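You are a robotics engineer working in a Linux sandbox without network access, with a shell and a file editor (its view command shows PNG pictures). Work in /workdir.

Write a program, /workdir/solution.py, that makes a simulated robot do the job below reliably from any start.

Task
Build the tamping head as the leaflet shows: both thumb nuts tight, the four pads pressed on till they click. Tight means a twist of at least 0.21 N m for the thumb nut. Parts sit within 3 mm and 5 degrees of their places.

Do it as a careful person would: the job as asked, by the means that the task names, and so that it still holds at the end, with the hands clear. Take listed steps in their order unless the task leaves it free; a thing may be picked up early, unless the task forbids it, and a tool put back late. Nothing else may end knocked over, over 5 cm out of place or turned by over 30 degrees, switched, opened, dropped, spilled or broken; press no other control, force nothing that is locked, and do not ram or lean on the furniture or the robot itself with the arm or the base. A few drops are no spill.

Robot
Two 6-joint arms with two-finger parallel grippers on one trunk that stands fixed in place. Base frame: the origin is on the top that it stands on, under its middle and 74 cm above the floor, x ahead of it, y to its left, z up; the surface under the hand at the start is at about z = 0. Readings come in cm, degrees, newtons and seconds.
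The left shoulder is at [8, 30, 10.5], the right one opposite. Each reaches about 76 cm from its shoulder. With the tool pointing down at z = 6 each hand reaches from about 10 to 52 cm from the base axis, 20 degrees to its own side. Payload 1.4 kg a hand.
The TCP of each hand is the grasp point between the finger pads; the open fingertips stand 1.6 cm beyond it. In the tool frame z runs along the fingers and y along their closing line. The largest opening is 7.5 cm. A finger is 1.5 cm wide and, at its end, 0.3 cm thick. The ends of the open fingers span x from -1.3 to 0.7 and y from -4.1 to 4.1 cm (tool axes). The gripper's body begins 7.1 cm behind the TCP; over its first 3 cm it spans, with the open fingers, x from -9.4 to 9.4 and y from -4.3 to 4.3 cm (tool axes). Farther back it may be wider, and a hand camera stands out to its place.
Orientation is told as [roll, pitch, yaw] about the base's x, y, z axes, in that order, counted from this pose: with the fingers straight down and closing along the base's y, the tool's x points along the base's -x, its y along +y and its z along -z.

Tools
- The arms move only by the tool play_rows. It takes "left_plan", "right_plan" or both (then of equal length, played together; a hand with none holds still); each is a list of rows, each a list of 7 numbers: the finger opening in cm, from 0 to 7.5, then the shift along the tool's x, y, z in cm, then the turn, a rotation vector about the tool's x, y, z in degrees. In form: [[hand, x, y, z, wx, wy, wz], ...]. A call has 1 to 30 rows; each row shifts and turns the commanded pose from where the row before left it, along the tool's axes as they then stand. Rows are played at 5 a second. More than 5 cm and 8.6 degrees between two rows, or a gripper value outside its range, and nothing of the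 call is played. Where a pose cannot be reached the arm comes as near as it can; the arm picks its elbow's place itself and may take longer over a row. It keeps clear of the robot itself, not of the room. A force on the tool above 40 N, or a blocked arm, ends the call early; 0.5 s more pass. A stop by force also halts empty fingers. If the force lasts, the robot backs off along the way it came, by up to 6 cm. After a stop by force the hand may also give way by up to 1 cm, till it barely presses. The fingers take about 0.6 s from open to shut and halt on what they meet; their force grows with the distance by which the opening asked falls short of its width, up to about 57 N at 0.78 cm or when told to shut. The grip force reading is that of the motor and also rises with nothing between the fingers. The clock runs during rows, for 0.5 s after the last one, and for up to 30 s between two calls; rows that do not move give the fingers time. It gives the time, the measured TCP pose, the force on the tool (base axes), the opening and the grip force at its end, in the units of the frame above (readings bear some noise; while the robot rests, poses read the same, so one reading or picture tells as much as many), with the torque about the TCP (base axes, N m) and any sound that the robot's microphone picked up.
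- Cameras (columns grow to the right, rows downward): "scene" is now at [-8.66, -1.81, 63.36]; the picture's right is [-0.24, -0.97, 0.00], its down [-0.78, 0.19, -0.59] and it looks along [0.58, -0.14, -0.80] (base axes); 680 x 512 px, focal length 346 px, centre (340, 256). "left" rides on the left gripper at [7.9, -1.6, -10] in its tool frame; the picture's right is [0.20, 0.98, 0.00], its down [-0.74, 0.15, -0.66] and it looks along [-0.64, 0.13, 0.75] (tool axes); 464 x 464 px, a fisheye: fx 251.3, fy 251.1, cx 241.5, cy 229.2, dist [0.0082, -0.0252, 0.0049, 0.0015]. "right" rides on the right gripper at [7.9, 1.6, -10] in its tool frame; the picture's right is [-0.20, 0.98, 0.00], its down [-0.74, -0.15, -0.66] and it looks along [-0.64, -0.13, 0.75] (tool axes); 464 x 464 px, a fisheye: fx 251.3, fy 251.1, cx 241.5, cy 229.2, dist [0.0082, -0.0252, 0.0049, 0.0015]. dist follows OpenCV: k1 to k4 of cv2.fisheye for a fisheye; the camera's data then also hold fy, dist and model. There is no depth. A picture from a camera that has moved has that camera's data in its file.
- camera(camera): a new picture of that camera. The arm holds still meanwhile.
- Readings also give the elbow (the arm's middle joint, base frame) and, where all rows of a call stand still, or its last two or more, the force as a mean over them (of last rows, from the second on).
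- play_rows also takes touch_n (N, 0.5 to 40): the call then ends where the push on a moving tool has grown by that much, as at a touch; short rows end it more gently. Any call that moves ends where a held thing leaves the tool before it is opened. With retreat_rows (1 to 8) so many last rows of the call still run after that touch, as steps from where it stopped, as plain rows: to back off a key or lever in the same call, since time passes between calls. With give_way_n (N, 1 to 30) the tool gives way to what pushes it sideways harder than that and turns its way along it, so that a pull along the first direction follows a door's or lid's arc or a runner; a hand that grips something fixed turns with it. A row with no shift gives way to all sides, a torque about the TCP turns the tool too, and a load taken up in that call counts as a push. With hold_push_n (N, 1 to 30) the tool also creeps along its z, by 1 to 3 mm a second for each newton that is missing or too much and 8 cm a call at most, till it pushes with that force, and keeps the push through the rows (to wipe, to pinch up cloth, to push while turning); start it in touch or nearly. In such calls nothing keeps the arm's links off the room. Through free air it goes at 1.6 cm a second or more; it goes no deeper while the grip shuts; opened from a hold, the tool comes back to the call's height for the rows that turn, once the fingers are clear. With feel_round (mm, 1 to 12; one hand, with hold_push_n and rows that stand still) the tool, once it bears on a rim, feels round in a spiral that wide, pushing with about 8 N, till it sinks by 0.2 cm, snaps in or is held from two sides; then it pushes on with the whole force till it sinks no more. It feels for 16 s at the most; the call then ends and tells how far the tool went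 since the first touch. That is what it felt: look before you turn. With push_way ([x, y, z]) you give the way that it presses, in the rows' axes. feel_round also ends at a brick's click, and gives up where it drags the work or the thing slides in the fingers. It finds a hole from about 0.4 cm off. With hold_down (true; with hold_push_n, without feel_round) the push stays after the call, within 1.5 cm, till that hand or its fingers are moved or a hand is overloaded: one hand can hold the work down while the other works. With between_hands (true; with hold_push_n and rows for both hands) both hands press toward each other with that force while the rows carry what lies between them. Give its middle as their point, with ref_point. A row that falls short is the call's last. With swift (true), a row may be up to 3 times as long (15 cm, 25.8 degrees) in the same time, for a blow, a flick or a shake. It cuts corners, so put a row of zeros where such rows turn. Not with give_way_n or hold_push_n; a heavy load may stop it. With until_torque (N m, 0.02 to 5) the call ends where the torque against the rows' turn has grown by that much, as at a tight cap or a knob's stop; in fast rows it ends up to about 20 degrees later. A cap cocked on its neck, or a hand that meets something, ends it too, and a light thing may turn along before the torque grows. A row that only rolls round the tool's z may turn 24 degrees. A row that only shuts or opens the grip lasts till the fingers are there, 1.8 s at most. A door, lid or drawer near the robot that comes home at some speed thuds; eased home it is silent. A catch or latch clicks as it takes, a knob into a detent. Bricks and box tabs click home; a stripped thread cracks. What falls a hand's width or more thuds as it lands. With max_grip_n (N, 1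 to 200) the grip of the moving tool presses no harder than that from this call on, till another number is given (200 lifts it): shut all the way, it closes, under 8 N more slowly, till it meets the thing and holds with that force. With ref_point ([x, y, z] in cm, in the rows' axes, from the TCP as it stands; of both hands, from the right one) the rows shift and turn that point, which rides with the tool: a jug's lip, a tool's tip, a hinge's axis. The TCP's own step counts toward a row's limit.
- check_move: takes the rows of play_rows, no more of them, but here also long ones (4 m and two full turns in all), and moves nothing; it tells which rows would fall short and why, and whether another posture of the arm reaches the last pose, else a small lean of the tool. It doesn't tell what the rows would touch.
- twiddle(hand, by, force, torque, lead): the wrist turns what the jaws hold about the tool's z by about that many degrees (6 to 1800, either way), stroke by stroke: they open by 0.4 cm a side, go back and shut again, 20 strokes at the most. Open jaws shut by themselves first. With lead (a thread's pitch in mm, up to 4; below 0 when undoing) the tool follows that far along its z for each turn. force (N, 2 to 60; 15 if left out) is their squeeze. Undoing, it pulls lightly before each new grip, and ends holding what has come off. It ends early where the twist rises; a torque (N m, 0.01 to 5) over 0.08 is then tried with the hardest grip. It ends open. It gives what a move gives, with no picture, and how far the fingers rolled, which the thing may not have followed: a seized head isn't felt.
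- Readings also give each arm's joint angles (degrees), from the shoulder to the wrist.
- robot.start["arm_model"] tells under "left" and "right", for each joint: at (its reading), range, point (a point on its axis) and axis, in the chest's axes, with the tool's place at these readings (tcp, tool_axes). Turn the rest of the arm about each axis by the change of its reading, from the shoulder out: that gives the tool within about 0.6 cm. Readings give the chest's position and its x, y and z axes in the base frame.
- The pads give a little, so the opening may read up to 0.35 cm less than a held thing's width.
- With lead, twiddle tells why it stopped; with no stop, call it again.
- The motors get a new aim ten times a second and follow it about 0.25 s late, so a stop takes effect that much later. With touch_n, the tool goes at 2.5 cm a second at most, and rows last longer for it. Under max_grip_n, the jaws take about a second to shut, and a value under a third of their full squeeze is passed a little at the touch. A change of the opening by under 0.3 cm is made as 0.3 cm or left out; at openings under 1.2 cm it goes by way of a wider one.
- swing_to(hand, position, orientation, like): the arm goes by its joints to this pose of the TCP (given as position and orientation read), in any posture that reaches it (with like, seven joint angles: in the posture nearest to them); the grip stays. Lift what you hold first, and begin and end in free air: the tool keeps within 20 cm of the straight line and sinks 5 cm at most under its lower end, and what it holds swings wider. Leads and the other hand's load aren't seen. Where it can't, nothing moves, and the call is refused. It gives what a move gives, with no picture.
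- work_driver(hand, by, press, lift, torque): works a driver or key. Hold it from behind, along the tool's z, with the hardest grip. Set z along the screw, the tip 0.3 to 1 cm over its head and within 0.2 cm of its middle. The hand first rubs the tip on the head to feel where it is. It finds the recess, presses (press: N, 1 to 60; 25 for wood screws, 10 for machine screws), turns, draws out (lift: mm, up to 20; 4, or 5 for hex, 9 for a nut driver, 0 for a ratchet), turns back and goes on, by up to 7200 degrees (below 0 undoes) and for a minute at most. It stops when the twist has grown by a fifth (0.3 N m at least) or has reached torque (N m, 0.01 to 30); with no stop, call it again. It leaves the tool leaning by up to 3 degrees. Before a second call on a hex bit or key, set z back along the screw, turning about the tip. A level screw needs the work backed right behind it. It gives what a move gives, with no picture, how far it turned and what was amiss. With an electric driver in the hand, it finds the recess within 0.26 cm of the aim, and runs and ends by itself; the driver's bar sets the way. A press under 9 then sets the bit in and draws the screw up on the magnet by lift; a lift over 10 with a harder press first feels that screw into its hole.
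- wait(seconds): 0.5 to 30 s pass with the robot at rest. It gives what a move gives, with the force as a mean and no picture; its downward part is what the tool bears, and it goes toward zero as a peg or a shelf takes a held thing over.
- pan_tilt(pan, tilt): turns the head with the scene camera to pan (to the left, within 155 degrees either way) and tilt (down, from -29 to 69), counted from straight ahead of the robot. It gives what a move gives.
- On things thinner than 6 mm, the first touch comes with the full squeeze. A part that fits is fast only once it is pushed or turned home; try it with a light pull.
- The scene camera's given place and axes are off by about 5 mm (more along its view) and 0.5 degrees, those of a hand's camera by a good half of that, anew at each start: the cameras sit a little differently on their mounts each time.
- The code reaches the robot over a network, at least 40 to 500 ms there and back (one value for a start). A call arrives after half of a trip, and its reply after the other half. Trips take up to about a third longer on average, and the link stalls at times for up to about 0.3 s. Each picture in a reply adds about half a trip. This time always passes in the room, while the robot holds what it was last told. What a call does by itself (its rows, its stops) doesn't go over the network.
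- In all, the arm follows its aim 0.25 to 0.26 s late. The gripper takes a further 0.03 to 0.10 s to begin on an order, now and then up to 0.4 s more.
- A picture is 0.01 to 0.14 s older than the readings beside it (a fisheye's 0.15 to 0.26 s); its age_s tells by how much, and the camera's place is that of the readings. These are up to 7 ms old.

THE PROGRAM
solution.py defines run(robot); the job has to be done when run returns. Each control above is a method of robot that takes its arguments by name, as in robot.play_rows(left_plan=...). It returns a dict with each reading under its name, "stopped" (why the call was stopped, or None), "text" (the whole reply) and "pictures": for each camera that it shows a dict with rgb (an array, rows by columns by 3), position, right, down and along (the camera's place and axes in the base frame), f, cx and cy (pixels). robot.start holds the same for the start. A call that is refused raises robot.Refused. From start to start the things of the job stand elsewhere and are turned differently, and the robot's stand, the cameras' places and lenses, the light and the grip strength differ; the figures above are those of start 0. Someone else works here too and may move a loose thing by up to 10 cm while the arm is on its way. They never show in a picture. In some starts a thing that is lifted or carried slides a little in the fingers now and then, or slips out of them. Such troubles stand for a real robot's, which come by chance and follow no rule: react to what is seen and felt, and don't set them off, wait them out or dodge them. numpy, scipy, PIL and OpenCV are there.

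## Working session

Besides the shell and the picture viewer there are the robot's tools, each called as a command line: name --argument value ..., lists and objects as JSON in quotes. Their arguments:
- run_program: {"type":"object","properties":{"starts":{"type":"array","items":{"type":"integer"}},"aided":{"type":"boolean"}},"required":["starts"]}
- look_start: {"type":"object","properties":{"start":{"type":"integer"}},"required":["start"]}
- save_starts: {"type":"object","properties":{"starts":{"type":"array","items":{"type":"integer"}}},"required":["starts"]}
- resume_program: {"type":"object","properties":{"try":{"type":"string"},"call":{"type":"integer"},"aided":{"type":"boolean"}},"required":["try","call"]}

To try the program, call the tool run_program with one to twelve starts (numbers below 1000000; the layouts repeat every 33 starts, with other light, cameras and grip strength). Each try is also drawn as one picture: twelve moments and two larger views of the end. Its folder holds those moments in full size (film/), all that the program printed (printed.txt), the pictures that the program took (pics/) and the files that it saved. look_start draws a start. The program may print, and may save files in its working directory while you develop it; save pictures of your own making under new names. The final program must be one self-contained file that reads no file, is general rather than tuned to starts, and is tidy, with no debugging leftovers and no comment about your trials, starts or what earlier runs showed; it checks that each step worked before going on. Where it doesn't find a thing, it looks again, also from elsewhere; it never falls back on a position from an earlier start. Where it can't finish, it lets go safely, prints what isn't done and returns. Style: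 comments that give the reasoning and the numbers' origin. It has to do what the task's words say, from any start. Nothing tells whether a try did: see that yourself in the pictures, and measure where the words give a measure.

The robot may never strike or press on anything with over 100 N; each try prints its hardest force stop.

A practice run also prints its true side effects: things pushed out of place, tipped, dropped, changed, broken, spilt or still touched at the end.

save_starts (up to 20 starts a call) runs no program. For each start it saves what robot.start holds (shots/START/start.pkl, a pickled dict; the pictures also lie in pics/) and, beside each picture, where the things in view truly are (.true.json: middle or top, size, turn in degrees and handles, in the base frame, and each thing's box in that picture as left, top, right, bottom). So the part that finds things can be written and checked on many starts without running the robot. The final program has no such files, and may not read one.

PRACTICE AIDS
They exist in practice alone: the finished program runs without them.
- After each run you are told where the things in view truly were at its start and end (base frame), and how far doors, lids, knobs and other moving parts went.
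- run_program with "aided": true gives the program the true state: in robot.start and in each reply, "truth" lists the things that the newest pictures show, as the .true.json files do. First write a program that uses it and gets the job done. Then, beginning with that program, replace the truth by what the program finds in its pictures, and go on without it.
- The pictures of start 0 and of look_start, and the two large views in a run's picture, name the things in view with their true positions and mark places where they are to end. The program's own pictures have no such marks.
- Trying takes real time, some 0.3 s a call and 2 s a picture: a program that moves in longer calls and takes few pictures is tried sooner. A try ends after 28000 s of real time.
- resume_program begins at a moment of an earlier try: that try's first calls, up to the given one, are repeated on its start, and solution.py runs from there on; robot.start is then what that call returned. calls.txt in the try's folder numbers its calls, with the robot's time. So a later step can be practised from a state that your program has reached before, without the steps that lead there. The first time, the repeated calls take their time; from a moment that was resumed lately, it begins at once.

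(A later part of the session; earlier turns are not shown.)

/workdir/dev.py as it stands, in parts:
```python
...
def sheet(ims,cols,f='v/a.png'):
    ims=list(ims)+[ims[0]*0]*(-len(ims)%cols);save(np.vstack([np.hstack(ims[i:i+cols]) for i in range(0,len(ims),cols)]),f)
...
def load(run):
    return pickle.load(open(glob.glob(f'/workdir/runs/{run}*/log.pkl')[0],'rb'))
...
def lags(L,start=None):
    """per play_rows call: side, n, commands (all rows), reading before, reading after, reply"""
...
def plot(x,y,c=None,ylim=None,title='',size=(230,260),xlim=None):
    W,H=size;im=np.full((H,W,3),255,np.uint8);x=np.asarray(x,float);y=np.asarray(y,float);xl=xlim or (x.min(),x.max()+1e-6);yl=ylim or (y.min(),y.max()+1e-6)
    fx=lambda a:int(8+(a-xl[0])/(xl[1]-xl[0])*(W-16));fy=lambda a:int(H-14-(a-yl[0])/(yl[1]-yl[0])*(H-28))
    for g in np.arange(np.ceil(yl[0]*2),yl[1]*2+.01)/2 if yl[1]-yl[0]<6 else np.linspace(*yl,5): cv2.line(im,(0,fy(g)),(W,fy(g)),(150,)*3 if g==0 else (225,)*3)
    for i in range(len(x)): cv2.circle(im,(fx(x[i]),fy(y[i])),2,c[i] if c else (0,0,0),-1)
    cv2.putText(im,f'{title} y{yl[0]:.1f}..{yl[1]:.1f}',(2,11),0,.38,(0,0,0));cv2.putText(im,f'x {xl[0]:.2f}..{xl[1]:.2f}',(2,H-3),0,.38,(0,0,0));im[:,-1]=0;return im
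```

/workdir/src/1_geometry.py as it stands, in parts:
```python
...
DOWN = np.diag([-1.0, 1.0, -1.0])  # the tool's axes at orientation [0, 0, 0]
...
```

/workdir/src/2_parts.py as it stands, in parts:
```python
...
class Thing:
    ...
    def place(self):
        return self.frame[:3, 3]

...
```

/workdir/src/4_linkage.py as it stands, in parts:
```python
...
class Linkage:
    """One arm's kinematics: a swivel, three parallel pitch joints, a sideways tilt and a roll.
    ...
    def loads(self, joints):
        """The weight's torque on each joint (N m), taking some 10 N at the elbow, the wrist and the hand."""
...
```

```bash
cd /workdir && python - <<'EOF'
from dev import *
L=load('014');st=L['marks']['over0']['start']
m=load('011')['marks']['cal']
L['calls']=[(0,'swing_to',dict(hand=h,position=Linkage(st,h).place(a['command'])[:3,3],orientation=Rotation.from_matrix(Linkage(st,h).place(a['command'])[:3,:3]@DOWN).as_euler('xyz',degrees=True)),L['calls'][0][3]) for h,a in zip(('left','right'),m['arms'])]+L['calls']
D=lags(L,st);print({k:v['n'] for k,v in L['marks'].items()})
prev=None
for d in D:
    n1=L['marks']['over1']['n'];n2=L['marks']['over2']['n']
    if n1-23<=d['n']<=n1+2 or n2-19<=d['n']<=n2+1: print(d['n'],len(d['c']),'dc',d['c'][-1]-prev,'dq',d['q']-d['q0'],'lag',d['c'][-1]-d['q'])
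    prev=d['c'][-1]
print(d['K'].loads(d['q']))
EOF
```

```text
{'over0': 89, 'done1': 97, 'over1': 139, 'done2': 147, 'over2': 192, 'done3': 200, 'over3': 230, 'done4': 238}
116 8 dc [-0.    0.02 -9.31  8.91  0.   -0.  ] dq [-0.06  0.01 -8.71  9.    0.    0.05] lag [-0.19  1.43 -1.29  0.62 -0.56 -0.32]
117 30 dc [ 33.34 -19.65  11.72   1.12  -3.02  -8.88] dq [ 32.72 -19.49  12.02   2.27  -3.11  -8.46] lag [ 0.43  1.27 -1.59 -0.53 -0.47 -0.74]
118 16 dc [ 9.56 14.66 -5.53 -2.64 -0.89 -2.57] dq [ 9.91 14.89 -6.44 -2.65 -0.87 -3.09] lag [ 0.07  1.04 -0.68 -0.52 -0.5  -0.22]
119 1 dc [0. 0. 0. 0. 0. 0.] dq [ 0.03  0.14 -0.04 -0.    0.03  0.02] lag [ 0.04  0.9  -0.64 -0.52 -0.52 -0.25]
121 5 dc [-0.83 -3.11  4.04 -2.54  0.    0.96] dq [-0.4  -0.12  2.67 -2.14 -0.    0.35] lag [-0.39 -2.09  0.74 -0.92 -0.52  0.36]
122 6 dc [ 0.   -0.73 -0.   -0.51  1.5  -0.  ] dq [-0.05 -0.77  0.86 -0.95  0.35 -0.  ] lag [-0.33 -2.04 -0.12 -0.48  0.63  0.37]
123 6 dc [ 0.    0.   -1.6   1.47  0.06 -0.  ] dq [-0.07 -0.13 -0.97  0.48  0.08 -0.03] lag [-0.26 -1.91 -0.75  0.51  0.61  0.39]
124 6 dc [ 0.   -0.    0.    0.05 -1.42  0.  ] dq [ 0.04  0.   -0.35  0.28 -0.16  0.13] lag [-0.3  -1.91 -0.4   0.28 -0.64  0.26]
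125 6 dc [ 0.   -0.   -0.    0.19 -0.09  0.  ] dq [-0.03 -0.02 -0.04  0.07 -0.07  0.07] lag [-0.27 -1.89 -0.36  0.4  -0.66  0.2 ]
126 6 dc [-0.   -0.    1.43 -1.11 -0.06  0.  ] dq [ 0.03 -0.4   1.09 -0.38 -0.11  0.1 ] lag [-0.3  -1.5  -0.02 -0.33 -0.61  0.1 ]
127 6 dc [-0.    3.29 -1.43  0.86  1.37 -0.  ] dq [-0.01  0.63 -0.52 -0.04  0.21 -0.01] lag [-0.29  1.16 -0.93  0.57  0.55  0.11]
128 1 dc [0. 0. 0. 0. 0. 0.] dq [-0.01  0.02 -0.   -0.01 -0.   -0.01] lag [-0.28  1.15 -0.93  0.58  0.55  0.12]
130 6 dc [-0.    0.   -0.88  0.69  0.18 -0.  ] dq [ 0.01  0.1  -0.74  0.41  0.17  0.02] lag [-0.29  1.05 -1.08  0.86  0.57  0.09]
131 6 dc [ 0.    0.   -0.    0.15  0.05  0.  ] dq [-0.04  0.22 -0.51  0.49  0.02 -0.05] lag [-0.25  0.83 -0.56  0.52  0.6   0.14]
132 6 dc [ 0.   -0.    1.68 -1.2  -1.3   0.  ] dq [ 0.01  0.03  0.75 -0.24 -0.22 -0.02] lag [-0.26  0.8   0.37 -0.44 -0.49  0.16]
133 6 dc [-0.   -0.   -1.43 -0.    0.   -0.  ] dq [ 0.03  0.01 -0.57 -0.05  0.02  0.06] lag [-0.29  0.79 -0.49 -0.39 -0.5   0.1 ]
134 6 dc [ 0.    0.   -0.    1.02 -0.    0.  ] dq [-0.07  0.06 -0.2   0.36 -0.09 -0.08] lag [-0.22  0.73 -0.29  0.27 -0.41  0.18]
135 6 dc [ 0.   -0.    1.43 -1.02 -0.09  0.  ] dq [ 0.02 -0.08  1.06 -0.28  0.05  0.08] lag [-0.24  0.81  0.08 -0.47 -0.55  0.11]
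136 6 dc [-0.   -0.   -1.43 -0.06  0.   -0.  ] dq [ 0.02  0.05 -0.35  0.01 -0.07 -0.06] lag [-0.26  0.76 -1.   -0.54 -0.47  0.17]
137 6 dc [-0.    0.   -0.32 -0.07  1.16 -0.  ] dq [-0.05  0.   -0.58 -0.06  0.22  0.08] lag [-0.21  0.76 -0.74 -0.54  0.47  0.09]
138 6 dc [ 0.   -0.    0.    1.21 -1.16  0.  ] dq [ 0.    0.09 -0.75  0.69 -0.23 -0.09] lag [-0.21  0.67  0.01 -0.03 -0.46  0.18]
139 6 dc [ 0.   -0.    1.75 -1.08 -0.    0.  ] dq [-0.03 -0.09  0.9  -0.31  0.    0.04] lag [-0.18  0.75  0.86 -0.8  -0.46  0.14]
140 10 dc [-0.    1.89  0.   -0.   -0.    0.  ] dq [ 0.08  1.18  0.5  -0.78  0.07  0.03] lag [-0.27  1.47  0.35 -0.02 -0.53  0.11]
141 6 dc [-0.04 -3.15  1.87 -1.77 -0.13 -1.07] dq [-0.01 -0.18  0.65 -0.56 -0.05 -0.1 ] lag [-0.3  -1.51  1.57 -1.23 -0.61 -0.86]
173 30 dc [-33.1  -57.14  50.51   5.41  -5.43  -8.6 ] dq [-32.24 -58.12  49.93   4.73  -4.01  -7.54] lag [-0.67 -1.12  1.36  0.25 -0.91 -0.76]
174 27 dc [-10.76   6.55  18.75 -19.5   -1.4   -2.58] dq [-11.11   5.08  18.9  -18.27  -1.96  -3.  ] lag [-0.32  0.34  1.2  -0.98 -0.35 -0.34]
175 1 dc [0. 0. 0. 0. 0. 0.] dq [-0.06 -0.02  0.08 -0.06 -0.03 -0.05] lag [-0.26  0.36  1.12 -0.92 -0.32 -0.28]
177 5 dc [ 1.4  -2.35  2.71 -2.94  1.56  1.25] dq [ 0.97 -0.46  2.5  -2.63  0.59  0.5 ] lag [ 0.17 -1.54  1.33 -1.24  0.65  0.47]
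178 6 dc [-0.   -0.83  0.46 -0.7   0.28  0.  ] dq [ 0.07 -1.19  0.58 -0.79  0.44  0.29] lag [ 0.1  -1.18  1.2  -1.16  0.48  0.18]
179 6 dc [-0.   -0.   -0.   -0.06  0.09  0.  ] dq [ 0.06 -0.02  0.49 -0.38  0.06  0.03] lag [ 0.05 -1.16  0.71 -0.83  0.51  0.15]
180 6 dc [-0.88  0.   -2.08  1.76 -1.46  0.  ] dq [-0.3   0.02 -0.64  0.68 -0.19 -0.01] lag [-0.53 -1.17 -0.74  0.25 -0.76  0.16]
181 6 dc [-0.   -0.   -0.   -0.95  1.5   0.  ] dq [-0.11 -0.02 -0.35  0.03  0.46  0.12] lag [-0.42 -1.15 -0.38 -0.73  0.27  0.03]
182 6 dc [ 0.    0.    1.46 -0.27 -1.19 -0.  ] dq [ 0.09 -0.01  0.03 -0.29 -0.14  0.13] lag [-0.51 -1.14  1.05 -0.72 -0.78 -0.09]
183 6 dc [-0.    0.    0.35 -0.   -0.16 -0.  ] dq [-0.   -0.06  0.36 -0.08 -0.04 -0.04] lag [-0.5  -1.08  1.03 -0.63 -0.9  -0.05]
184 6 dc [ 0.    2.23  0.    1.19 -0.14 -0.  ] dq [-0.04  1.01 -0.    0.11 -0.16  0.03] lag [-0.46  0.14  1.03  0.45 -0.88 -0.09]
185 1 dc [0. 0. 0. 0. 0. 0.] dq [-0.07  0.    0.01  0.02 -0.13 -0.07] lag [-0.39  0.14  1.02  0.43 -0.75 -0.02]
187 5 dc [ 0.    0.68 -2.85  1.15  0.18 -0.77] dq [ 0.18  0.4  -1.03  1.13  0.09 -0.02] lag [-0.56  0.42 -0.8   0.45 -0.66 -0.77]
188 6 dc [-0.   -0.   -0.    0.    1.46 -0.  ] dq [-0.22  0.27 -0.22  0.17  0.27 -0.23] lag [-0.34  0.15 -0.58  0.28  0.53 -0.54]
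189 6 dc [ 0.   -1.43  0.    0.18 -1.46  0.  ] dq [-0.   -0.04 -0.22  0.32 -0.19 -0.01] lag [-0.34 -1.24 -0.36  0.15 -0.73 -0.53]
190 6 dc [-0.   -0.65  1.62 -1.19 -0.3  -0.  ] dq [ 0.08 -0.46  0.03  0.07 -0.17  0.14] lag [-0.42 -1.43  1.24 -1.12 -0.86 -0.66]
191 6 dc [-0.    0.    0.54 -0.7  -0.    0.  ] dq [-0.04 -0.33  0.76 -0.7  -0.16 -0.07] lag [-0.38 -1.1   1.02 -1.12 -0.7  -0.59]
192 6 dc [-0.   -0.   -0.   -0.22  1.43 -0.  ] dq [-0.01 -0.06 -0.03 -0.23  0.32 -0.13] lag [-0.38 -1.04  1.05 -1.1   0.42 -0.46]
193 10 dc [ 0.    4.23 -0.    0.    0.   -0.  ] dq [-0.03  2.64  0.13 -0.62  0.23 -0.04] lag [-0.34  0.55  0.91 -0.49  0.19 -0.42]
[0.   7.46 5.05 0.26 0.2  0.02]
```

```bash
cd /workdir && cat > t.py <<'EOF'
from dev import *
S=load('012')['steps'];ims=[]
for h in('left','right'):
    E=[s for s in S if s[0]==h];p=np.array([s[3] for s in E]);lag=np.array([s[4] for s in E]);end=np.array([s[5] for s in E])
    for j in range(6):
        m=abs(lag[:,j])<(.55,1.,.8,.6,.6,.55)[j]
        ims.append(plot(lag[m,j],(lag-end)[m,j],[(255,0,0) if l>0 else (0,0,255) for l in p[m,j]],(-.75,.75),f'{h} J{j+1}',(230,240),(-1,1)))
sheet(ims,6)
L=load('011')
for c in L['calls']:
    if c[0] in (126,127,128,129): print(c[0],c[3]['left_joint angles'])
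EOF
python t.py
```

```text
126 [56.6, 37.7, 0.0, 67.8, 57.0, 86.2, -9.2]
127 [56.7, 38.4, 0.0, 69.7, 56.2, 87.7, -9.4]
128 [56.8, 36.3, 0.0, 70.8, 54.2, 87.8, -9.2]
129 [56.8, 36.3, 0.0, 70.8, 54.2, 87.8, -9.2]
```

View /workdir/v/a.png

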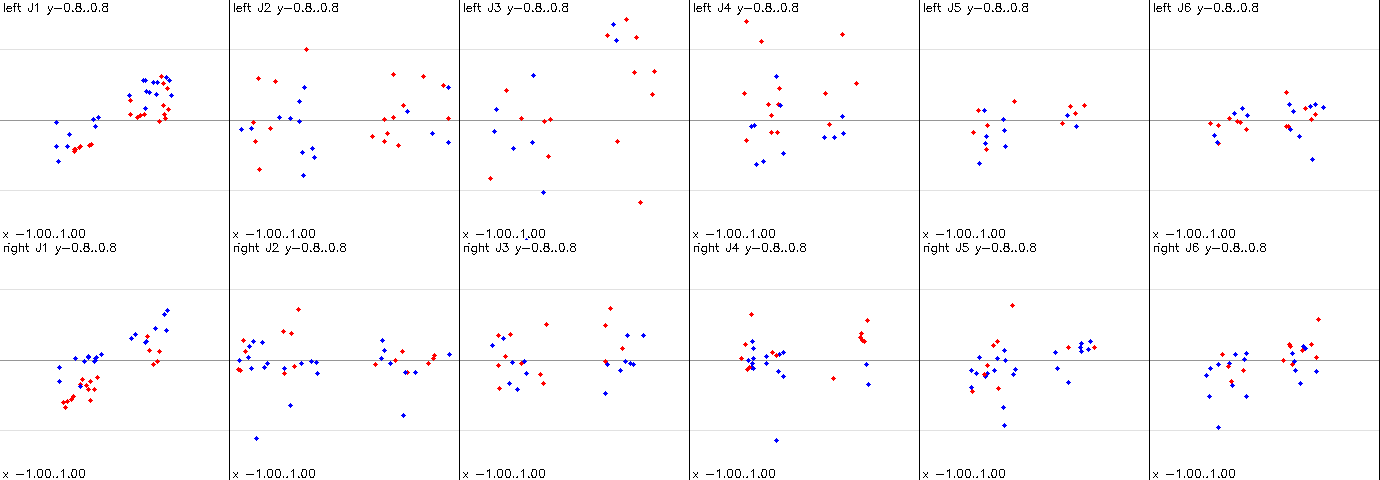

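```bash
cd /workdir && wc -l src/*.py e*.py tail.py dev.py && cat src/1_geometry.py src/2_parts.py
```

```text
  151 src/1_geometry.py
  143 src/2_parts.py
  158 src/3_sight.py
  119 src/4_linkage.py
  192 src/5_arm.py
   93 src/6_belief.py
  122 src/7_plan.py
  115 src/9_job.py
    9 e1.py
   41 e2.py
    4 e3.py
   56 tail.py
   62 dev.py
 1265 total
"""Builds the tamping head as its leaflet shows.

Order: four barrels onto the manifold's spigots, four piston rods into the barrels, the guide
plate over rods and studs, two thumb nuts tight, four pads pressed on.

The scene camera finds the parts roughly. Each arm then learns the errors of its readings by
looking at the manifold, and every grasp and every joining is aimed with the hand's camera, by
fitting the known outlines of the parts to the edges in the picture.

Units: cm, degrees, newtons. A pose is a 4 x 4 matrix. A part's own frame has its origin in the
middle of its foot and z up; for the manifold and the plate, x runs along the length.
"""
import itertools

import cv2
import numpy as np
from scipy.spatial import ConvexHull
from scipy.spatial.transform import Rotation

X, Y, Z = np.eye(3)
DOWN = np.diag([-1.0, 1.0, -1.0])  # the tool's axes at orientation [0, 0, 0]


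class Trouble(Exception):
    """A step did not work out."""


# ---------------------------------------------------------------------------- geometry

def pose(turn=(0, 0, 0), place=(0, 0, 0)):
    """A pose from a rotation vector in degrees, or poses from rotation matrices, and a position."""
    turn = np.asarray(turn, float)
    if turn.ndim == 1:
        turn = cv2.Rodrigues(np.radians(turn))[0]
    result = np.zeros(np.broadcast_shapes(turn.shape[:-2], np.shape(place)[:-1]) + (4, 4))
    result[..., :3, :3], result[..., :3, 3], result[..., 3, 3] = turn, place, 1
    return result


def shift(x=0.0, y=0.0, z=0.0):
    return pose(np.eye(3), (x, y, z))


def turns(axis, angles):
    """Rotation matrices about one axis."""
    skew, angles = np.cross(np.eye(3), axis), np.radians(angles)[..., None, None]
    return np.eye(3) + np.sin(angles) * skew + (1 - np.cos(angles)) * (skew @ skew)


def rotated(turn, vectors):
    return np.einsum('...ij,...j->...i', turn, vectors)


def inv(frame):
    back = np.swapaxes(frame[..., :3, :3], -1, -2)
    return pose(back, -rotated(back, frame[..., :3, 3]))


def carry(frame, points):
    """Points given in a frame (or in each of many), expressed in that frame's parent."""
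    origin = frame[:3, 3] if frame.ndim == 2 else frame[..., None, :3, 3]
    return np.asarray(points, float) @ np.swapaxes(frame[..., :3, :3], -1, -2) + origin


def to_pose(step):
    """A step is a shift and a rotation vector, six numbers."""
    return pose(step[3:], step[:3])


def to_step(frame):
    turn = Rotation.from_matrix(frame[..., :3, :3]).as_rotvec(degrees=True)
    return np.concatenate([frame[..., :3, 3], turn], -1)


def squared_up(axes):
    """The rotation nearest to three axes that were read with rounding."""
    return Rotation.from_matrix(np.transpose(axes)).as_matrix()


def turned_about(frame, turn, point):
    """The frame after a turn (base axes) about a point."""
    return pose(turn, point) @ shift(*-np.asarray(point)) @ frame


def heading(vector):
    return np.degrees(np.arctan2(vector[1], vector[0]))


def angle_about(axis, start, end):
    """The turn about an axis that takes one direction to the side of another."""
    along = (start * axis).sum(-1) * (end * axis).sum(-1)
    return np.degrees(np.arctan2((np.cross(start, end) * axis).sum(-1), (start * end).sum(-1) - along))


def wrap(angle):
    return (angle + 180) % 360 - 180


def length(vectors):
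    return np.linalg.norm(vectors, axis=-1)


def unit(vectors):
    return vectors / (length(vectors)[..., None] + 1e-12)


def circle(count):
    angle = np.arange(count) * 2 * np.pi / count
    return np.c_[np.cos(angle), np.sin(angle), np.zeros(count)]


def box(xs, ys, zs):
    return np.array(list(itertools.product(xs, ys, zs)), float)


def drum(radius, low, high, x=0.0):
    return np.vstack([circle(12) * radius * 1.02 + (x, 0, z) for z in (low, high)])


class Solid:
    """A convex body, for clearances and for what hides what in a picture."""

    def __init__(self, corners, planes=None):
        self.corners = np.asarray(corners, float)
        if planes is None:
            planes = np.unique(ConvexHull(self.corners).equations.round(5), axis=0)
        self.planes = planes

    def at(self, frame):
        return Solid(carry(frame, self.corners), self.planes @ inv(frame))

    def distance(self, points):
        """Negative inside; beside a corner it errs on the small side."""
        return (points @ self.planes[:, :3].T + self.planes[:, 3]).max(-1)

    def hides(self, eye, points, margin):
        """Whether the body, grown by margin, lies between the eye and each point."""
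        start = self.planes[:, :3] @ eye + self.planes[:, 3] - margin
        rate = (points - eye) @ self.planes[:, :3].T + 1e-12
        cut = -start / rate
        enter = np.where(rate < 0, cut, 0).max(1)
        leave = np.where(rate > 0, cut, 1).min(1)
        return np.maximum(enter, 0) < np.minimum(leave, 1)


def hidden(solids, eye, points, margin=0.1):
    result = np.zeros(len(points), bool)
    for solid in solids:
        result |= solid.hides(eye, points, margin)
    return result


# ---------------------------------------------------------------------------- the parts

# Sizes as measured on the parts.
PORTS = (-9.0, -3.0, 3.0, 9.0)  # spigots, and the plate's bushes, along the manifold
STUDS = (-13.8, 13.8)
DECK = 2.4  # the manifold's top face
SPIGOT_TOP = 3.05
STUD_TOP = 9.9
BARREL_TOP = DECK + 5.0
ROD_TOP = SPIGOT_TOP + 7.6
PLATE_TOP = BARREL_TOP + 1.2

# Colour weights on the balanced picture. Each is high on the inside of an edge, and scaled so
# that a clear edge drops by 2 or more.
LIGHT = np.array([1, 0, 0]) / 25  # metal and white; the mat has little red
STEEL = np.array([0, 0, 1]) / 22  # the same, where it borders on orange
DARK = np.array([0, -1, 0]) / 15
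BLUE = np.array([-0.6, -0.4, 1]) / 11
BRASS = np.array([0.6, 0.4, -1]) / 14
ORANGE = np.array([1, -0.6, -0.4]) / 14

# An outline is a table of edge samples: point, tangent, outward direction, colour weight.


def straight(start, end, outward, colour, spacing=0.3):
    start, end = np.array(start, float), np.array(end, float)
    count = max(2, int(length(end - start) / spacing))
    points = start + np.outer((np.arange(count) + 0.5) / count, end - start)
    rest = np.r_[(end - start) / length(end - start), outward, colour]
    return np.c_[points, np.tile(rest, (count, 1))]


def ring(radius, z, colour, x=0.0, count=32):
    out = circle(count)
    return np.c_[out * radius + (x, 0, z), np.cross(Z, out), out, np.tile(colour, (count, 1))]


def near(edges, eye):
    return edges[((eye - edges[:, :3]) * edges[:, 6:9]).sum(1) > 0]


def far(edges, eye):
    return edges[((eye - edges[:, :3]) * edges[:, 6:9]).sum(1) <= 0]


def flanks(radius, low, high, colour, eye, x=0.0, spacing=0.25):
    """The two sides of an upright cylinder as the eye sees them."""
    towards = (eye - (x, 0, 0)) * (1, 1, 0)
    share = min(radius / max(length(towards), 1e-6), 1.0)
    towards /= max(length(towards), 1e-6)
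    sides = [towards * share + sign * np.sqrt(1 - share ** 2) * np.cross(Z, towards) for sign in (1, -1)]
    return np.vstack([straight(out * radius + (x, 0, low), out * radius + (x, 0, high), out, colour, spacing)
                      for out in sides])


def silhouette(radius, low, high, colour, eye):
    top, foot = ring(radius, high, colour), ring(radius, low, colour)
    if eye[2] < low:
        top, foot = foot, top
    return np.vstack([far(top, eye), near(foot, eye), flanks(radius, low, high, colour, eye)])


def rectangle(half_x, half_y, z, colour):
    return np.vstack(
        [straight((-half_x, s * half_y, z), (half_x, s * half_y, z), s * Y, colour, 0.4) for s in (1, -1)]
        + [straight((s * half_x, -half_y, z), (s * half_x, half_y, z), s * X, colour, 0.25) for s in (1, -1)])


def manifold_outline(eye):
    holes = [ring(0.2, SPIGOT_TOP, -LIGHT, x, 10) for x in PORTS]
    tips = [ring(0.39, STUD_TOP, LIGHT, x, 12) for x in STUDS]
    return np.vstack([rectangle(15.5, 2.83, DECK, LIGHT)] + holes + tips)


def barrel_outline(eye):
    return silhouette(1.58, 0.0, 4.95, BLUE, eye)


def tip_outline(eye):
    """A piston rod's chamfered tip and the dark groove under it."""
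    return np.vstack([near(ring(0.59, 7.45, LIGHT, count=20), eye), far(ring(0.48, 7.6, LIGHT, count=20), eye),
                      near(ring(0.59, 7.06, LIGHT, count=12), eye)])


def rod_outline(eye):
    piston = ring(1.21, 1.5, STEEL)
    shank = Solid(drum(0.6, 1.5, 7.6))  # it mirrors its surroundings and shows no edge of its own
    return np.vstack([piston[~shank.hides(eye, piston[:, :3], 0.05)], near(ring(1.26, 0.6, ORANGE), eye),
                      tip_outline(eye)])


def plate_outline(eye):
    top, foot = rectangle(15.5, 2.2, 1.2, DARK), rectangle(15.5, 2.2, 0.0, DARK)
    bushes = [ring(radius, 1.2, sign * LIGHT, x, 20) for x in PORTS for radius, sign in ((0.97, 1), (0.62, -1))]
    return np.vstack([far(top, eye), near(foot, eye)] + bushes)


def nut_outline(eye):
    return np.vstack([ring(1.48, 1.7, LIGHT, count=40), ring(0.4, 1.7, -LIGHT, count=16),
                      near(ring(1.48, 0.7, BRASS), eye)])


def pad_outline(eye):
    return np.vstack([silhouette(2.1, 1.18, 2.5, LIGHT, eye), near(ring(2.1, 2.5, LIGHT), eye)])


def column(radius, heights):
    return [(0, 0, z, radius) for z in heights]


class Kind:
    """bodies: its convex pieces. balls: a cover of it (x, y, z, radius) for when it is carried.
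    width and grip: how wide it is between the fingers, and how high above its foot they pinch it."""

    def __init__(self, name, outline, bodies, balls=(), width=None, grip=None):
        self.name, self.outline, self.balls, self.width, self.grip = name, outline, np.array(balls), width, grip
        self.solids = [Solid(corners) for corners in bodies]


MANIFOLD = Kind('manifold', manifold_outline,
                [box((-15.5, 15.5), (-2.8, 2.8), (0, DECK)), box((-9.7, 9.7), (-3.4, 3.4), (0, 1.7))]
                + [drum(0.4, DECK, STUD_TOP, x) for x in STUDS])
BARREL = Kind('barrel', barrel_outline, [drum(1.6, 0, 5.0)], column(1.8, (1.3, 2.5, 3.7)), 3.2, 3.2)
ROD = Kind('piston rod', rod_outline, [drum(1.25, 0, 1.5), drum(0.6, 1.5, 7.6)],
           column(1.3, [0.9]) + column(0.7, (2.5, 4, 5.5, 7)), 1.2, 5.7)
PLATE = Kind('guide plate', plate_outline, [box((-15.5, 15.5), (-2.2, 2.2), (0, 1.2))],
             np.c_[box(np.linspace(-15, 15, 21), (-1.6, 1.6), [0.6]), np.full(42, 0.8)], 4.4, 1.1)
NUT = Kind('thumb nut', nut_outline, [drum(1.5, 0.65, 1.7), drum(0.8, 0, 0.65)], column(1.5, [1.2]), 3.0, 1.35)
PAD = Kind('pad', pad_outline, [drum(2.1, 1.1, 2.5), drum(1.2, 0, 1.1)], column(2.1, [1.8]), 4.2, 1.7)


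class Thing:
    def __init__(self, kind, frame):
        self.kind, self.frame = kind, frame

    @property
    def place(self):
        return self.frame[:3, 3]

    def solids(self, parent=np.eye(4)):
        return [solid.at(parent @ self.frame) for solid in self.kind.solids]
```

```bash
cd /workdir && cat src/3_sight.py src/4_linkage.py
```

```text
# ---------------------------------------------------------------------------- pictures

MAT = np.array([68, 95, 85], np.float32)  # the mat's colour under a light in which white is neutral
EDGE_NOISE = 0.9  # px; well above the scatter, as neighbouring samples share their errors


def deviations(*sizes):
    return np.diag(np.square(sizes))


class View:
    """A picture with its lens, its colours balanced on the green mat."""

    def __init__(self, picture):
        self.frame = pose(squared_up([picture['right'], picture['down'], picture['along']]), picture['position'])
        self.focal = np.array([picture['f'], picture.get('fy', picture['f'])])
        self.centre = np.array([picture['cx'], picture['cy']]) - 0.5
        self.fisheye = picture.get('dist')
        self.blockers = []  # solids in the base frame that may stand in the way
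        image = np.asarray(picture['rgb'], np.float32)
        red, green, blue = cv2.split(cv2.blur(image, (5, 5)) + 1)
        mat = (green > 1.2 * red) & (green > 0.92 * blue) & (green > 25)
        self.image = image * (MAT / np.median(image[mat], 0)) if mat.sum() > 500 else image

    def bend(self, angle):
        square, k = angle ** 2, self.fisheye
        return 1 + square * (k[0] + square * (k[1] + square * (k[2] + square * k[3])))

    def pixels(self, points):
        """Pixels of points in the base frame."""
        local = carry(inv(self.frame), points)
        if self.fisheye is None:
            return local[..., :2] / np.maximum(local[..., 2:], 1e-3) * self.focal + self.centre
        off = length(local[..., :2]) + 1e-9
        angle = np.arctan2(off, local[..., 2])
        scale = angle * self.bend(np.minimum(angle, 1.3)) / off
        return local[..., :2] * scale[..., None] * self.focal + self.centre

    def on_level(self, pixels, z):
        """Where the rays of these pixels meet the height z (far away if they never do)."""
        flat = (np.asarray(pixels, float) - self.centre) / self.focal
        forward = np.ones(flat.shape[:-1])
        if self.fisheye is not None:
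            angle = off = length(flat) + 1e-9
            for _ in range(6):
                angle = off / self.bend(angle)
            flat, forward = flat * (np.sin(angle) / off)[..., None], np.cos(angle)
        ray = np.concatenate([flat, forward[..., None]], -1) @ self.frame[:3, :3].T
        return self.eye + ray * (z - self.eye[2]) / np.minimum(ray[..., 2:], -1e-3)

    @property
    def eye(self):
        return self.frame[:3, 3]

    def shows(self, points, border=4):
        pixels = self.pixels(points)
        inside = ((pixels > border) & (pixels < np.array(self.image.shape[1::-1]) - border)).all(-1)
        if self.fisheye is not None:  # the lens's image circle ends 62 degrees off its axis
            inside &= length(pixels - self.centre) < 268 - border
        return inside & ~hidden(self.blockers, self.eye, points)

    def colours(self, pixels):
        """Colours at an array of pixels (two or more leading axes); NaN outside the picture."""
        grid = np.asarray(pixels, np.float32).reshape(-1, pixels.shape[-2], 2)
        found = cv2.remap(self.image, grid[..., 0], grid[..., 1], cv2.INTER_LINEAR, borderValue=[np.nan] * 4)
        return found.reshape(pixels.shape[:-1] + (3,))

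    def drawn(self, frame, outline):
        """The visible samples of an outline, their pixels and their outward normals in the picture."""
        edges = outline(carry(inv(frame), self.eye))
        edges = edges[self.shows(carry(frame, edges[:, :3]))]
        pixels = self.pixels(carry(frame, edges[:, :3]))
        along = self.pixels(carry(frame, edges[:, :3] + 0.01 * edges[:, 3:6])) - pixels
        out = self.pixels(carry(frame, edges[:, :3] + 0.01 * edges[:, 6:9])) - pixels
        normals = along[:, ::-1] * (1, -1) / (length(along)[:, None] + 1e-12)
        return edges, pixels, normals * np.sign((normals * out).sum(1))[:, None]

    def rates(self, frame, points):
        """How the pixels of points move with a step of their frame: points x 2 x 6."""
        pixels = self.pixels(carry(frame, points))
        return np.stack([(self.pixels(carry(frame @ to_pose(step), points)) - pixels) / 1e-3
                         for step in np.eye(6) * 1e-3], -1)

    def edges_near(self, pixels, normals, colours, reach):
        """For each sample the edge of its colour within reach: its pixel and its strength."""
        steps = np.arange(-reach - 1.5, reach + 1.51, 0.5)
        across = pixels[:, None] + steps[:, None] * normals[:, None]
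        aside = (normals[:, ::-1] * (0.8, -0.8))[:, None]
        profile = sum(self.colours(across + k * aside) for k in (-1, 0, 1)) / 3
        change = np.nan_to_num(profile[:, :-4] - profile[:, 4:])
        drop = (change * colours[:, None]).sum(-1)
        steps, each = steps[2:-2], np.arange(len(pixels))
        peaks = drop[:, 1:-1] * (drop[:, 1:-1] >= drop[:, :-2]) * (drop[:, 1:-1] > drop[:, 2:])
        best = np.argmax(peaks * np.exp(-0.5 * (steps[1:-1] / reach) ** 2), 1) + 1
        before, top, after = (drop[each, best + k] for k in (-1, 0, 1))
        offset = steps[best] + np.clip(0.25 * (before - after) / np.minimum(before - 2 * top + after, -1e-6), -0.5, 0.5)
        return pixels + offset[:, None] * normals, peaks[each, best - 1]

    def search(self, frame, outline, spread):
        """Coarse to fine, the pose whose outline meets the most edges. spread is the covariance
        of the step, in its own frame, that takes frame to the true pose."""
        root, reach, strayed = np.linalg.cholesky(spread), np.inf, np.zeros(6)
        while reach > 2.3:
            edges, pixels, normals = self.drawn(frame, outline)
            if len(edges) < 8:
                break
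            keep = np.linspace(0, len(edges) - 1, min(len(edges), 120)).astype(int)
            edges, pixels, normals = edges[keep], pixels[keep], normals[keep]
            rates = self.rates(frame, edges[:, :3]) @ root
            squares, axes = np.linalg.eigh(np.einsum('npk,npl->kl', rates, rates) / len(edges))
            sizes = np.sqrt(np.maximum(squares, 1e-9))  # px for one deviation along each axis
            widths = np.minimum(3 * sizes, reach)
            gauge = 1.5  # half the px between tries, widened till there are few enough of them
            while np.prod(2 * np.round(widths / gauge / 2) + 1) > 15000:
                gauge *= 1.1
            counts = np.round(widths / gauge / 2)
            grid = np.meshgrid(*(np.arange(-n, n + 1) * 2 * gauge / size for n, size in zip(counts, sizes)))
            steps = np.stack(grid, -1).reshape(-1, 6) @ axes.T
            moved = pixels + (steps @ rates.reshape(-1, 6).T).reshape(len(steps), -1, 2)
            change = self.colours(moved - 1.3 * gauge * normals) - self.colours(moved + 1.3 * gauge * normals)
            score = np.clip(np.nan_to_num(np.einsum('snc,nc->sn', change, edges[:, 9:])), -1, 2.5).mean(1)
            best = steps[np.argmax(score - 0.012 * ((strayed + steps) ** 2).sum(1))]
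            frame, strayed, reach = frame @ to_pose(root @ best), strayed + best, min(reach / 2, 3 * gauge) * (gauge > 1.5)
        return frame

    def find(self, expected, outline, spread):
        return self.fit(expected, outline, spread, self.search(expected, outline, spread), (6, 4, 3, 2, 2))

    def fit(self, expected, outline, spread, start=None, reaches=(4, 3, 2, 2)):
        """Fits an outline to the picture's edges, held towards expected by spread."""
        prior = np.linalg.inv(spread)
        frame = expected if start is None else start
        for reach in reaches:
            edges, pixels, normals = self.drawn(frame, outline)
            if len(edges) < 8:
                return Fit(expected, spread, 0, 0.0)
            found, strength = self.edges_near(pixels, normals, edges[:, 9:], reach)
            rates = np.einsum('npk,np->nk', self.rates(frame, edges[:, :3]), normals)
            for power in (1, 1, 2, 2):
                miss = ((found - self.pixels(carry(frame, edges[:, :3]))) * normals).sum(1)
                weight = np.clip(strength - 0.7, 0, 1) / (1 + (miss / (0.35 * reach)) ** 2) ** power / EDGE_NOISE ** 2
                knowledge = prior + rates.T @ (rates * weight[:, None])
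                pull = rates.T @ (weight * miss) - prior @ to_step(inv(expected) @ frame)
                frame = frame @ to_pose(np.linalg.solve(knowledge, pull))
        met = (strength > 1) & (abs(miss) < 1)
        return Fit(frame, np.linalg.inv(knowledge), met.sum(), met.mean())


class Fit:
    """A fitted pose, its covariance, and how many (and what share) of the samples met an edge."""

    def __init__(self, frame, covariance, count, share):
        self.frame, self.covariance, self.count, self.share = frame, covariance, count, share

    def good(self, share=0.5, count=15):
        return self.share >= share and self.count >= count



# ---------------------------------------------------------------------------- the arm's build

class Linkage:
    """One arm's kinematics: a swivel, three parallel pitch joints, a sideways tilt and a roll.
    Every method takes one posture or an array of them."""

    def __init__(self, start, side):
        model = start['arm_model'][side]
        chest = pose(squared_up(start['chest axes']), start['chest position'])
        self.moving = [i for i, (low, high) in enumerate(model['range']) if high > low]
        self.rest = np.array(model['at'])[self.moving]
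        self.low, self.high = np.array(model['range'])[self.moving].T
        self.points = carry(chest, np.array(model['point'])[self.moving])
        self.axes = unit(np.array(model['axis'])[self.moving] @ chest[:3, :3].T)
        self.tool = chest @ pose(squared_up(model['tool_axes']), model['tcp'])
        # The axes of the last two joints meet in the wrist.
        self.wrist = self.points[5] + self.axes[5] * ((self.points[4] - self.points[5]) @ self.axes[5])

    def link(self, joint, angles):
        turn = turns(self.axes[joint], angles)
        return pose(turn, self.points[joint] - turn @ self.points[joint])

    def links(self, joints):
        """How each link is moved from where the model has it."""
        angles = np.moveaxis(joints - self.rest, -1, 0)
        return list(itertools.accumulate((self.link(i, angles[i]) for i in range(6)), np.matmul))

    def place(self, joints):
        return self.links(joints)[-1] @ self.tool

    def hinges(self, joints):
        """A point on each joint's axis, and the axes."""
        links = np.stack(self.links(joints), -3)
        return rotated(links[..., :3, :3], self.points) + links[..., :3, 3], rotated(links[..., :3, :3], self.axes)

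    def levers(self, joints, point):
        """The cm that a point riding with the tool moves for a radian of each joint."""
        points, axes = self.hinges(joints)
        return np.cross(axes, point[..., None, :] - points)

    def loads(self, joints):
        """The weight's torque on each joint (N m), taking some 10 N at the elbow, the wrist and the hand."""
        points, axes = self.hinges(joints)
        hand = (self.place(joints) @ shift(-3.5, 0, -8))[..., :3, 3]
        total = 0
        for last, weight, point in ((1, 11, points[..., 2, :]), (2, 9, points[..., 3, :]), (5, 11, hand)):
            sink = -np.cross(axes, point[..., None, :] - points)[..., 2] / 100
            total = total + weight * sink * (np.arange(6) <= last)
        return total

    def swivel_to(self, point):
        """The first joint's angle that turns the arm towards a point."""
        return self.rest[0] + angle_about(self.axes[0], np.cross(self.axes[1], Z), point - self.points[0])

    def solve(self, tool):
        """The joint angles for a tool pose, with the elbow up; NaN where it is too far."""
        pitch, (shoulder, elbow, knuckle) = self.axes[1], self.points[1:4]
        moved = tool @ inv(self.tool)
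        wrist = rotated(moved[..., :3, :3], self.wrist) + moved[..., :3, 3]
        swivel = self.swivel_to(wrist) - self.rest[0]
        moved = self.link(0, -swivel) @ moved
        wrist = rotated(moved[..., :3, :3], self.wrist) + moved[..., :3, 3]
        pointing = rotated(moved[..., :3, :3], self.axes[5])
        at_rest = angle_about(self.axes[4], pitch, self.axes[5])
        tilt = np.sign(at_rest) * np.degrees(np.arccos(np.clip(pointing @ pitch, -1, 1))) - at_rest
        total = angle_about(pitch, turns(self.axes[4], tilt) @ self.axes[5], pointing)
        reach = wrist + turns(pitch, total) @ (knuckle - self.wrist) - shoulder
        upper, fore = elbow - shoulder, knuckle - elbow
        cosine = (length(reach) ** 2 - upper @ upper - fore @ fore) / (2 * length(upper) * length(fore))
        bend = np.degrees(np.arccos(np.where(abs(cosine) <= 1, cosine, np.nan))) - angle_about(pitch, upper, fore)
        lift = angle_about(pitch, upper + turns(pitch, bend) @ fore, reach)
        unrolled = turns(pitch, total) @ turns(self.axes[4], tilt)
        roll = angle_about(pointing, unrolled @ self.tool[:3, 0], moved[..., :3, :3] @ self.tool[:3, 0])
        joints = self.rest + np.stack([swivel, lift, bend, total - lift - bend, tilt, roll], -1)
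        middle = (self.low + self.high) / 2
        return middle + wrap(joints - middle)

    def leeway(self, joints):
        """Degrees to the nearest end of a joint's range. A nearly straight elbow and a tool that
        points nearly sideways are singular, so those ranges count as shorter."""
        spare = np.minimum(joints - self.low - (0, 0, 10, 0, 25, 0), self.high - joints - (0, 0, 0, 0, 25, 0))
        return np.nan_to_num(spare.min(-1), nan=-90)


# A finger by its depth along the tool's z: its back edge (x) and its thickness. It is cranked
# and pointed; its front edge is straight.
FINGER = np.array([(1.65, -0.4, 0.3), (0.9, -0.9, 0.4), (0.1, -1.6, 0.6), (-0.9, -2.4, 0.9), (-1.9, -3.2, 1.2),
                   (-3.0, -4.0, 1.6), (-4.3, -5.2, 2.3), (-5.8, -6.5, 2.8)])
FINGER_FRONT = 0.7
PINCH = np.array([-0.1, 0.0, 0.9])  # the middle of the fingertips' faces


def finger_solids(opening):
    return [Solid([(x, side * (opening / 2 + y), z) for z, back, thick in rows
                   for x in (back, FINGER_FRONT) for y in (0, thick)])
            for side in (1, -1) for rows in (FINGER[:4] + np.outer([1, 0, 0, 0], (0.2, 0, 0)), FINGER[3:])]


def hand_balls(opening, eye):
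    """The hand as balls (x, y, z, radius) in the tool's frame; those of the body have 0.5 cm to spare."""
    fingers = [(x, side * (opening + thick) / 2, z, thick / 2 + 0.05) for z, back, thick in FINGER for side in (1, -1)
               for x in np.linspace(back + thick / 2, FINGER_FRONT - thick / 4, 2 + int(-back / max(thick, 0.8)))]
    rails = np.c_[box((-7.9, -5.2, -2.5, 0), (-5.5, -2.8, 0, 2.8, 5.5), [-8.8]), np.full(20, 2.2)]
    motor = [(-4.4, 0, -12.5, 4.0), (-4.4, 0, -16.5, 4.5)]
    camera = [(*eye + (0.3, 0, -1), 2.8), (2.5, eye[1] / 2, -10.5, 2.0), (5, eye[1], -11, 2.0)]
    return np.vstack([fingers, rails, motor, camera])


# The upper arm, the forearm and the wrist as balls: after which joint, how far on to the next, radius.
LIMBS = [(1, 0.5, 5.5), (1, 0.75, 5.5), (1, 1, 6), (2, 0.25, 5.5), (2, 0.5, 5), (2, 0.75, 5), (2, 1, 5), (3, 1, 3.5)]
ARM_BALLS = len(LIMBS)


def arm_balls(linkage, joints):
    points = linkage.hinges(joints)[0]
    centres = [points[..., i, :] * (1 - share) + points[..., i + 1, :] * share for i, share, _ in LIMBS]
    return np.stack(centres, -2), np.array(LIMBS)[:, 2]
```

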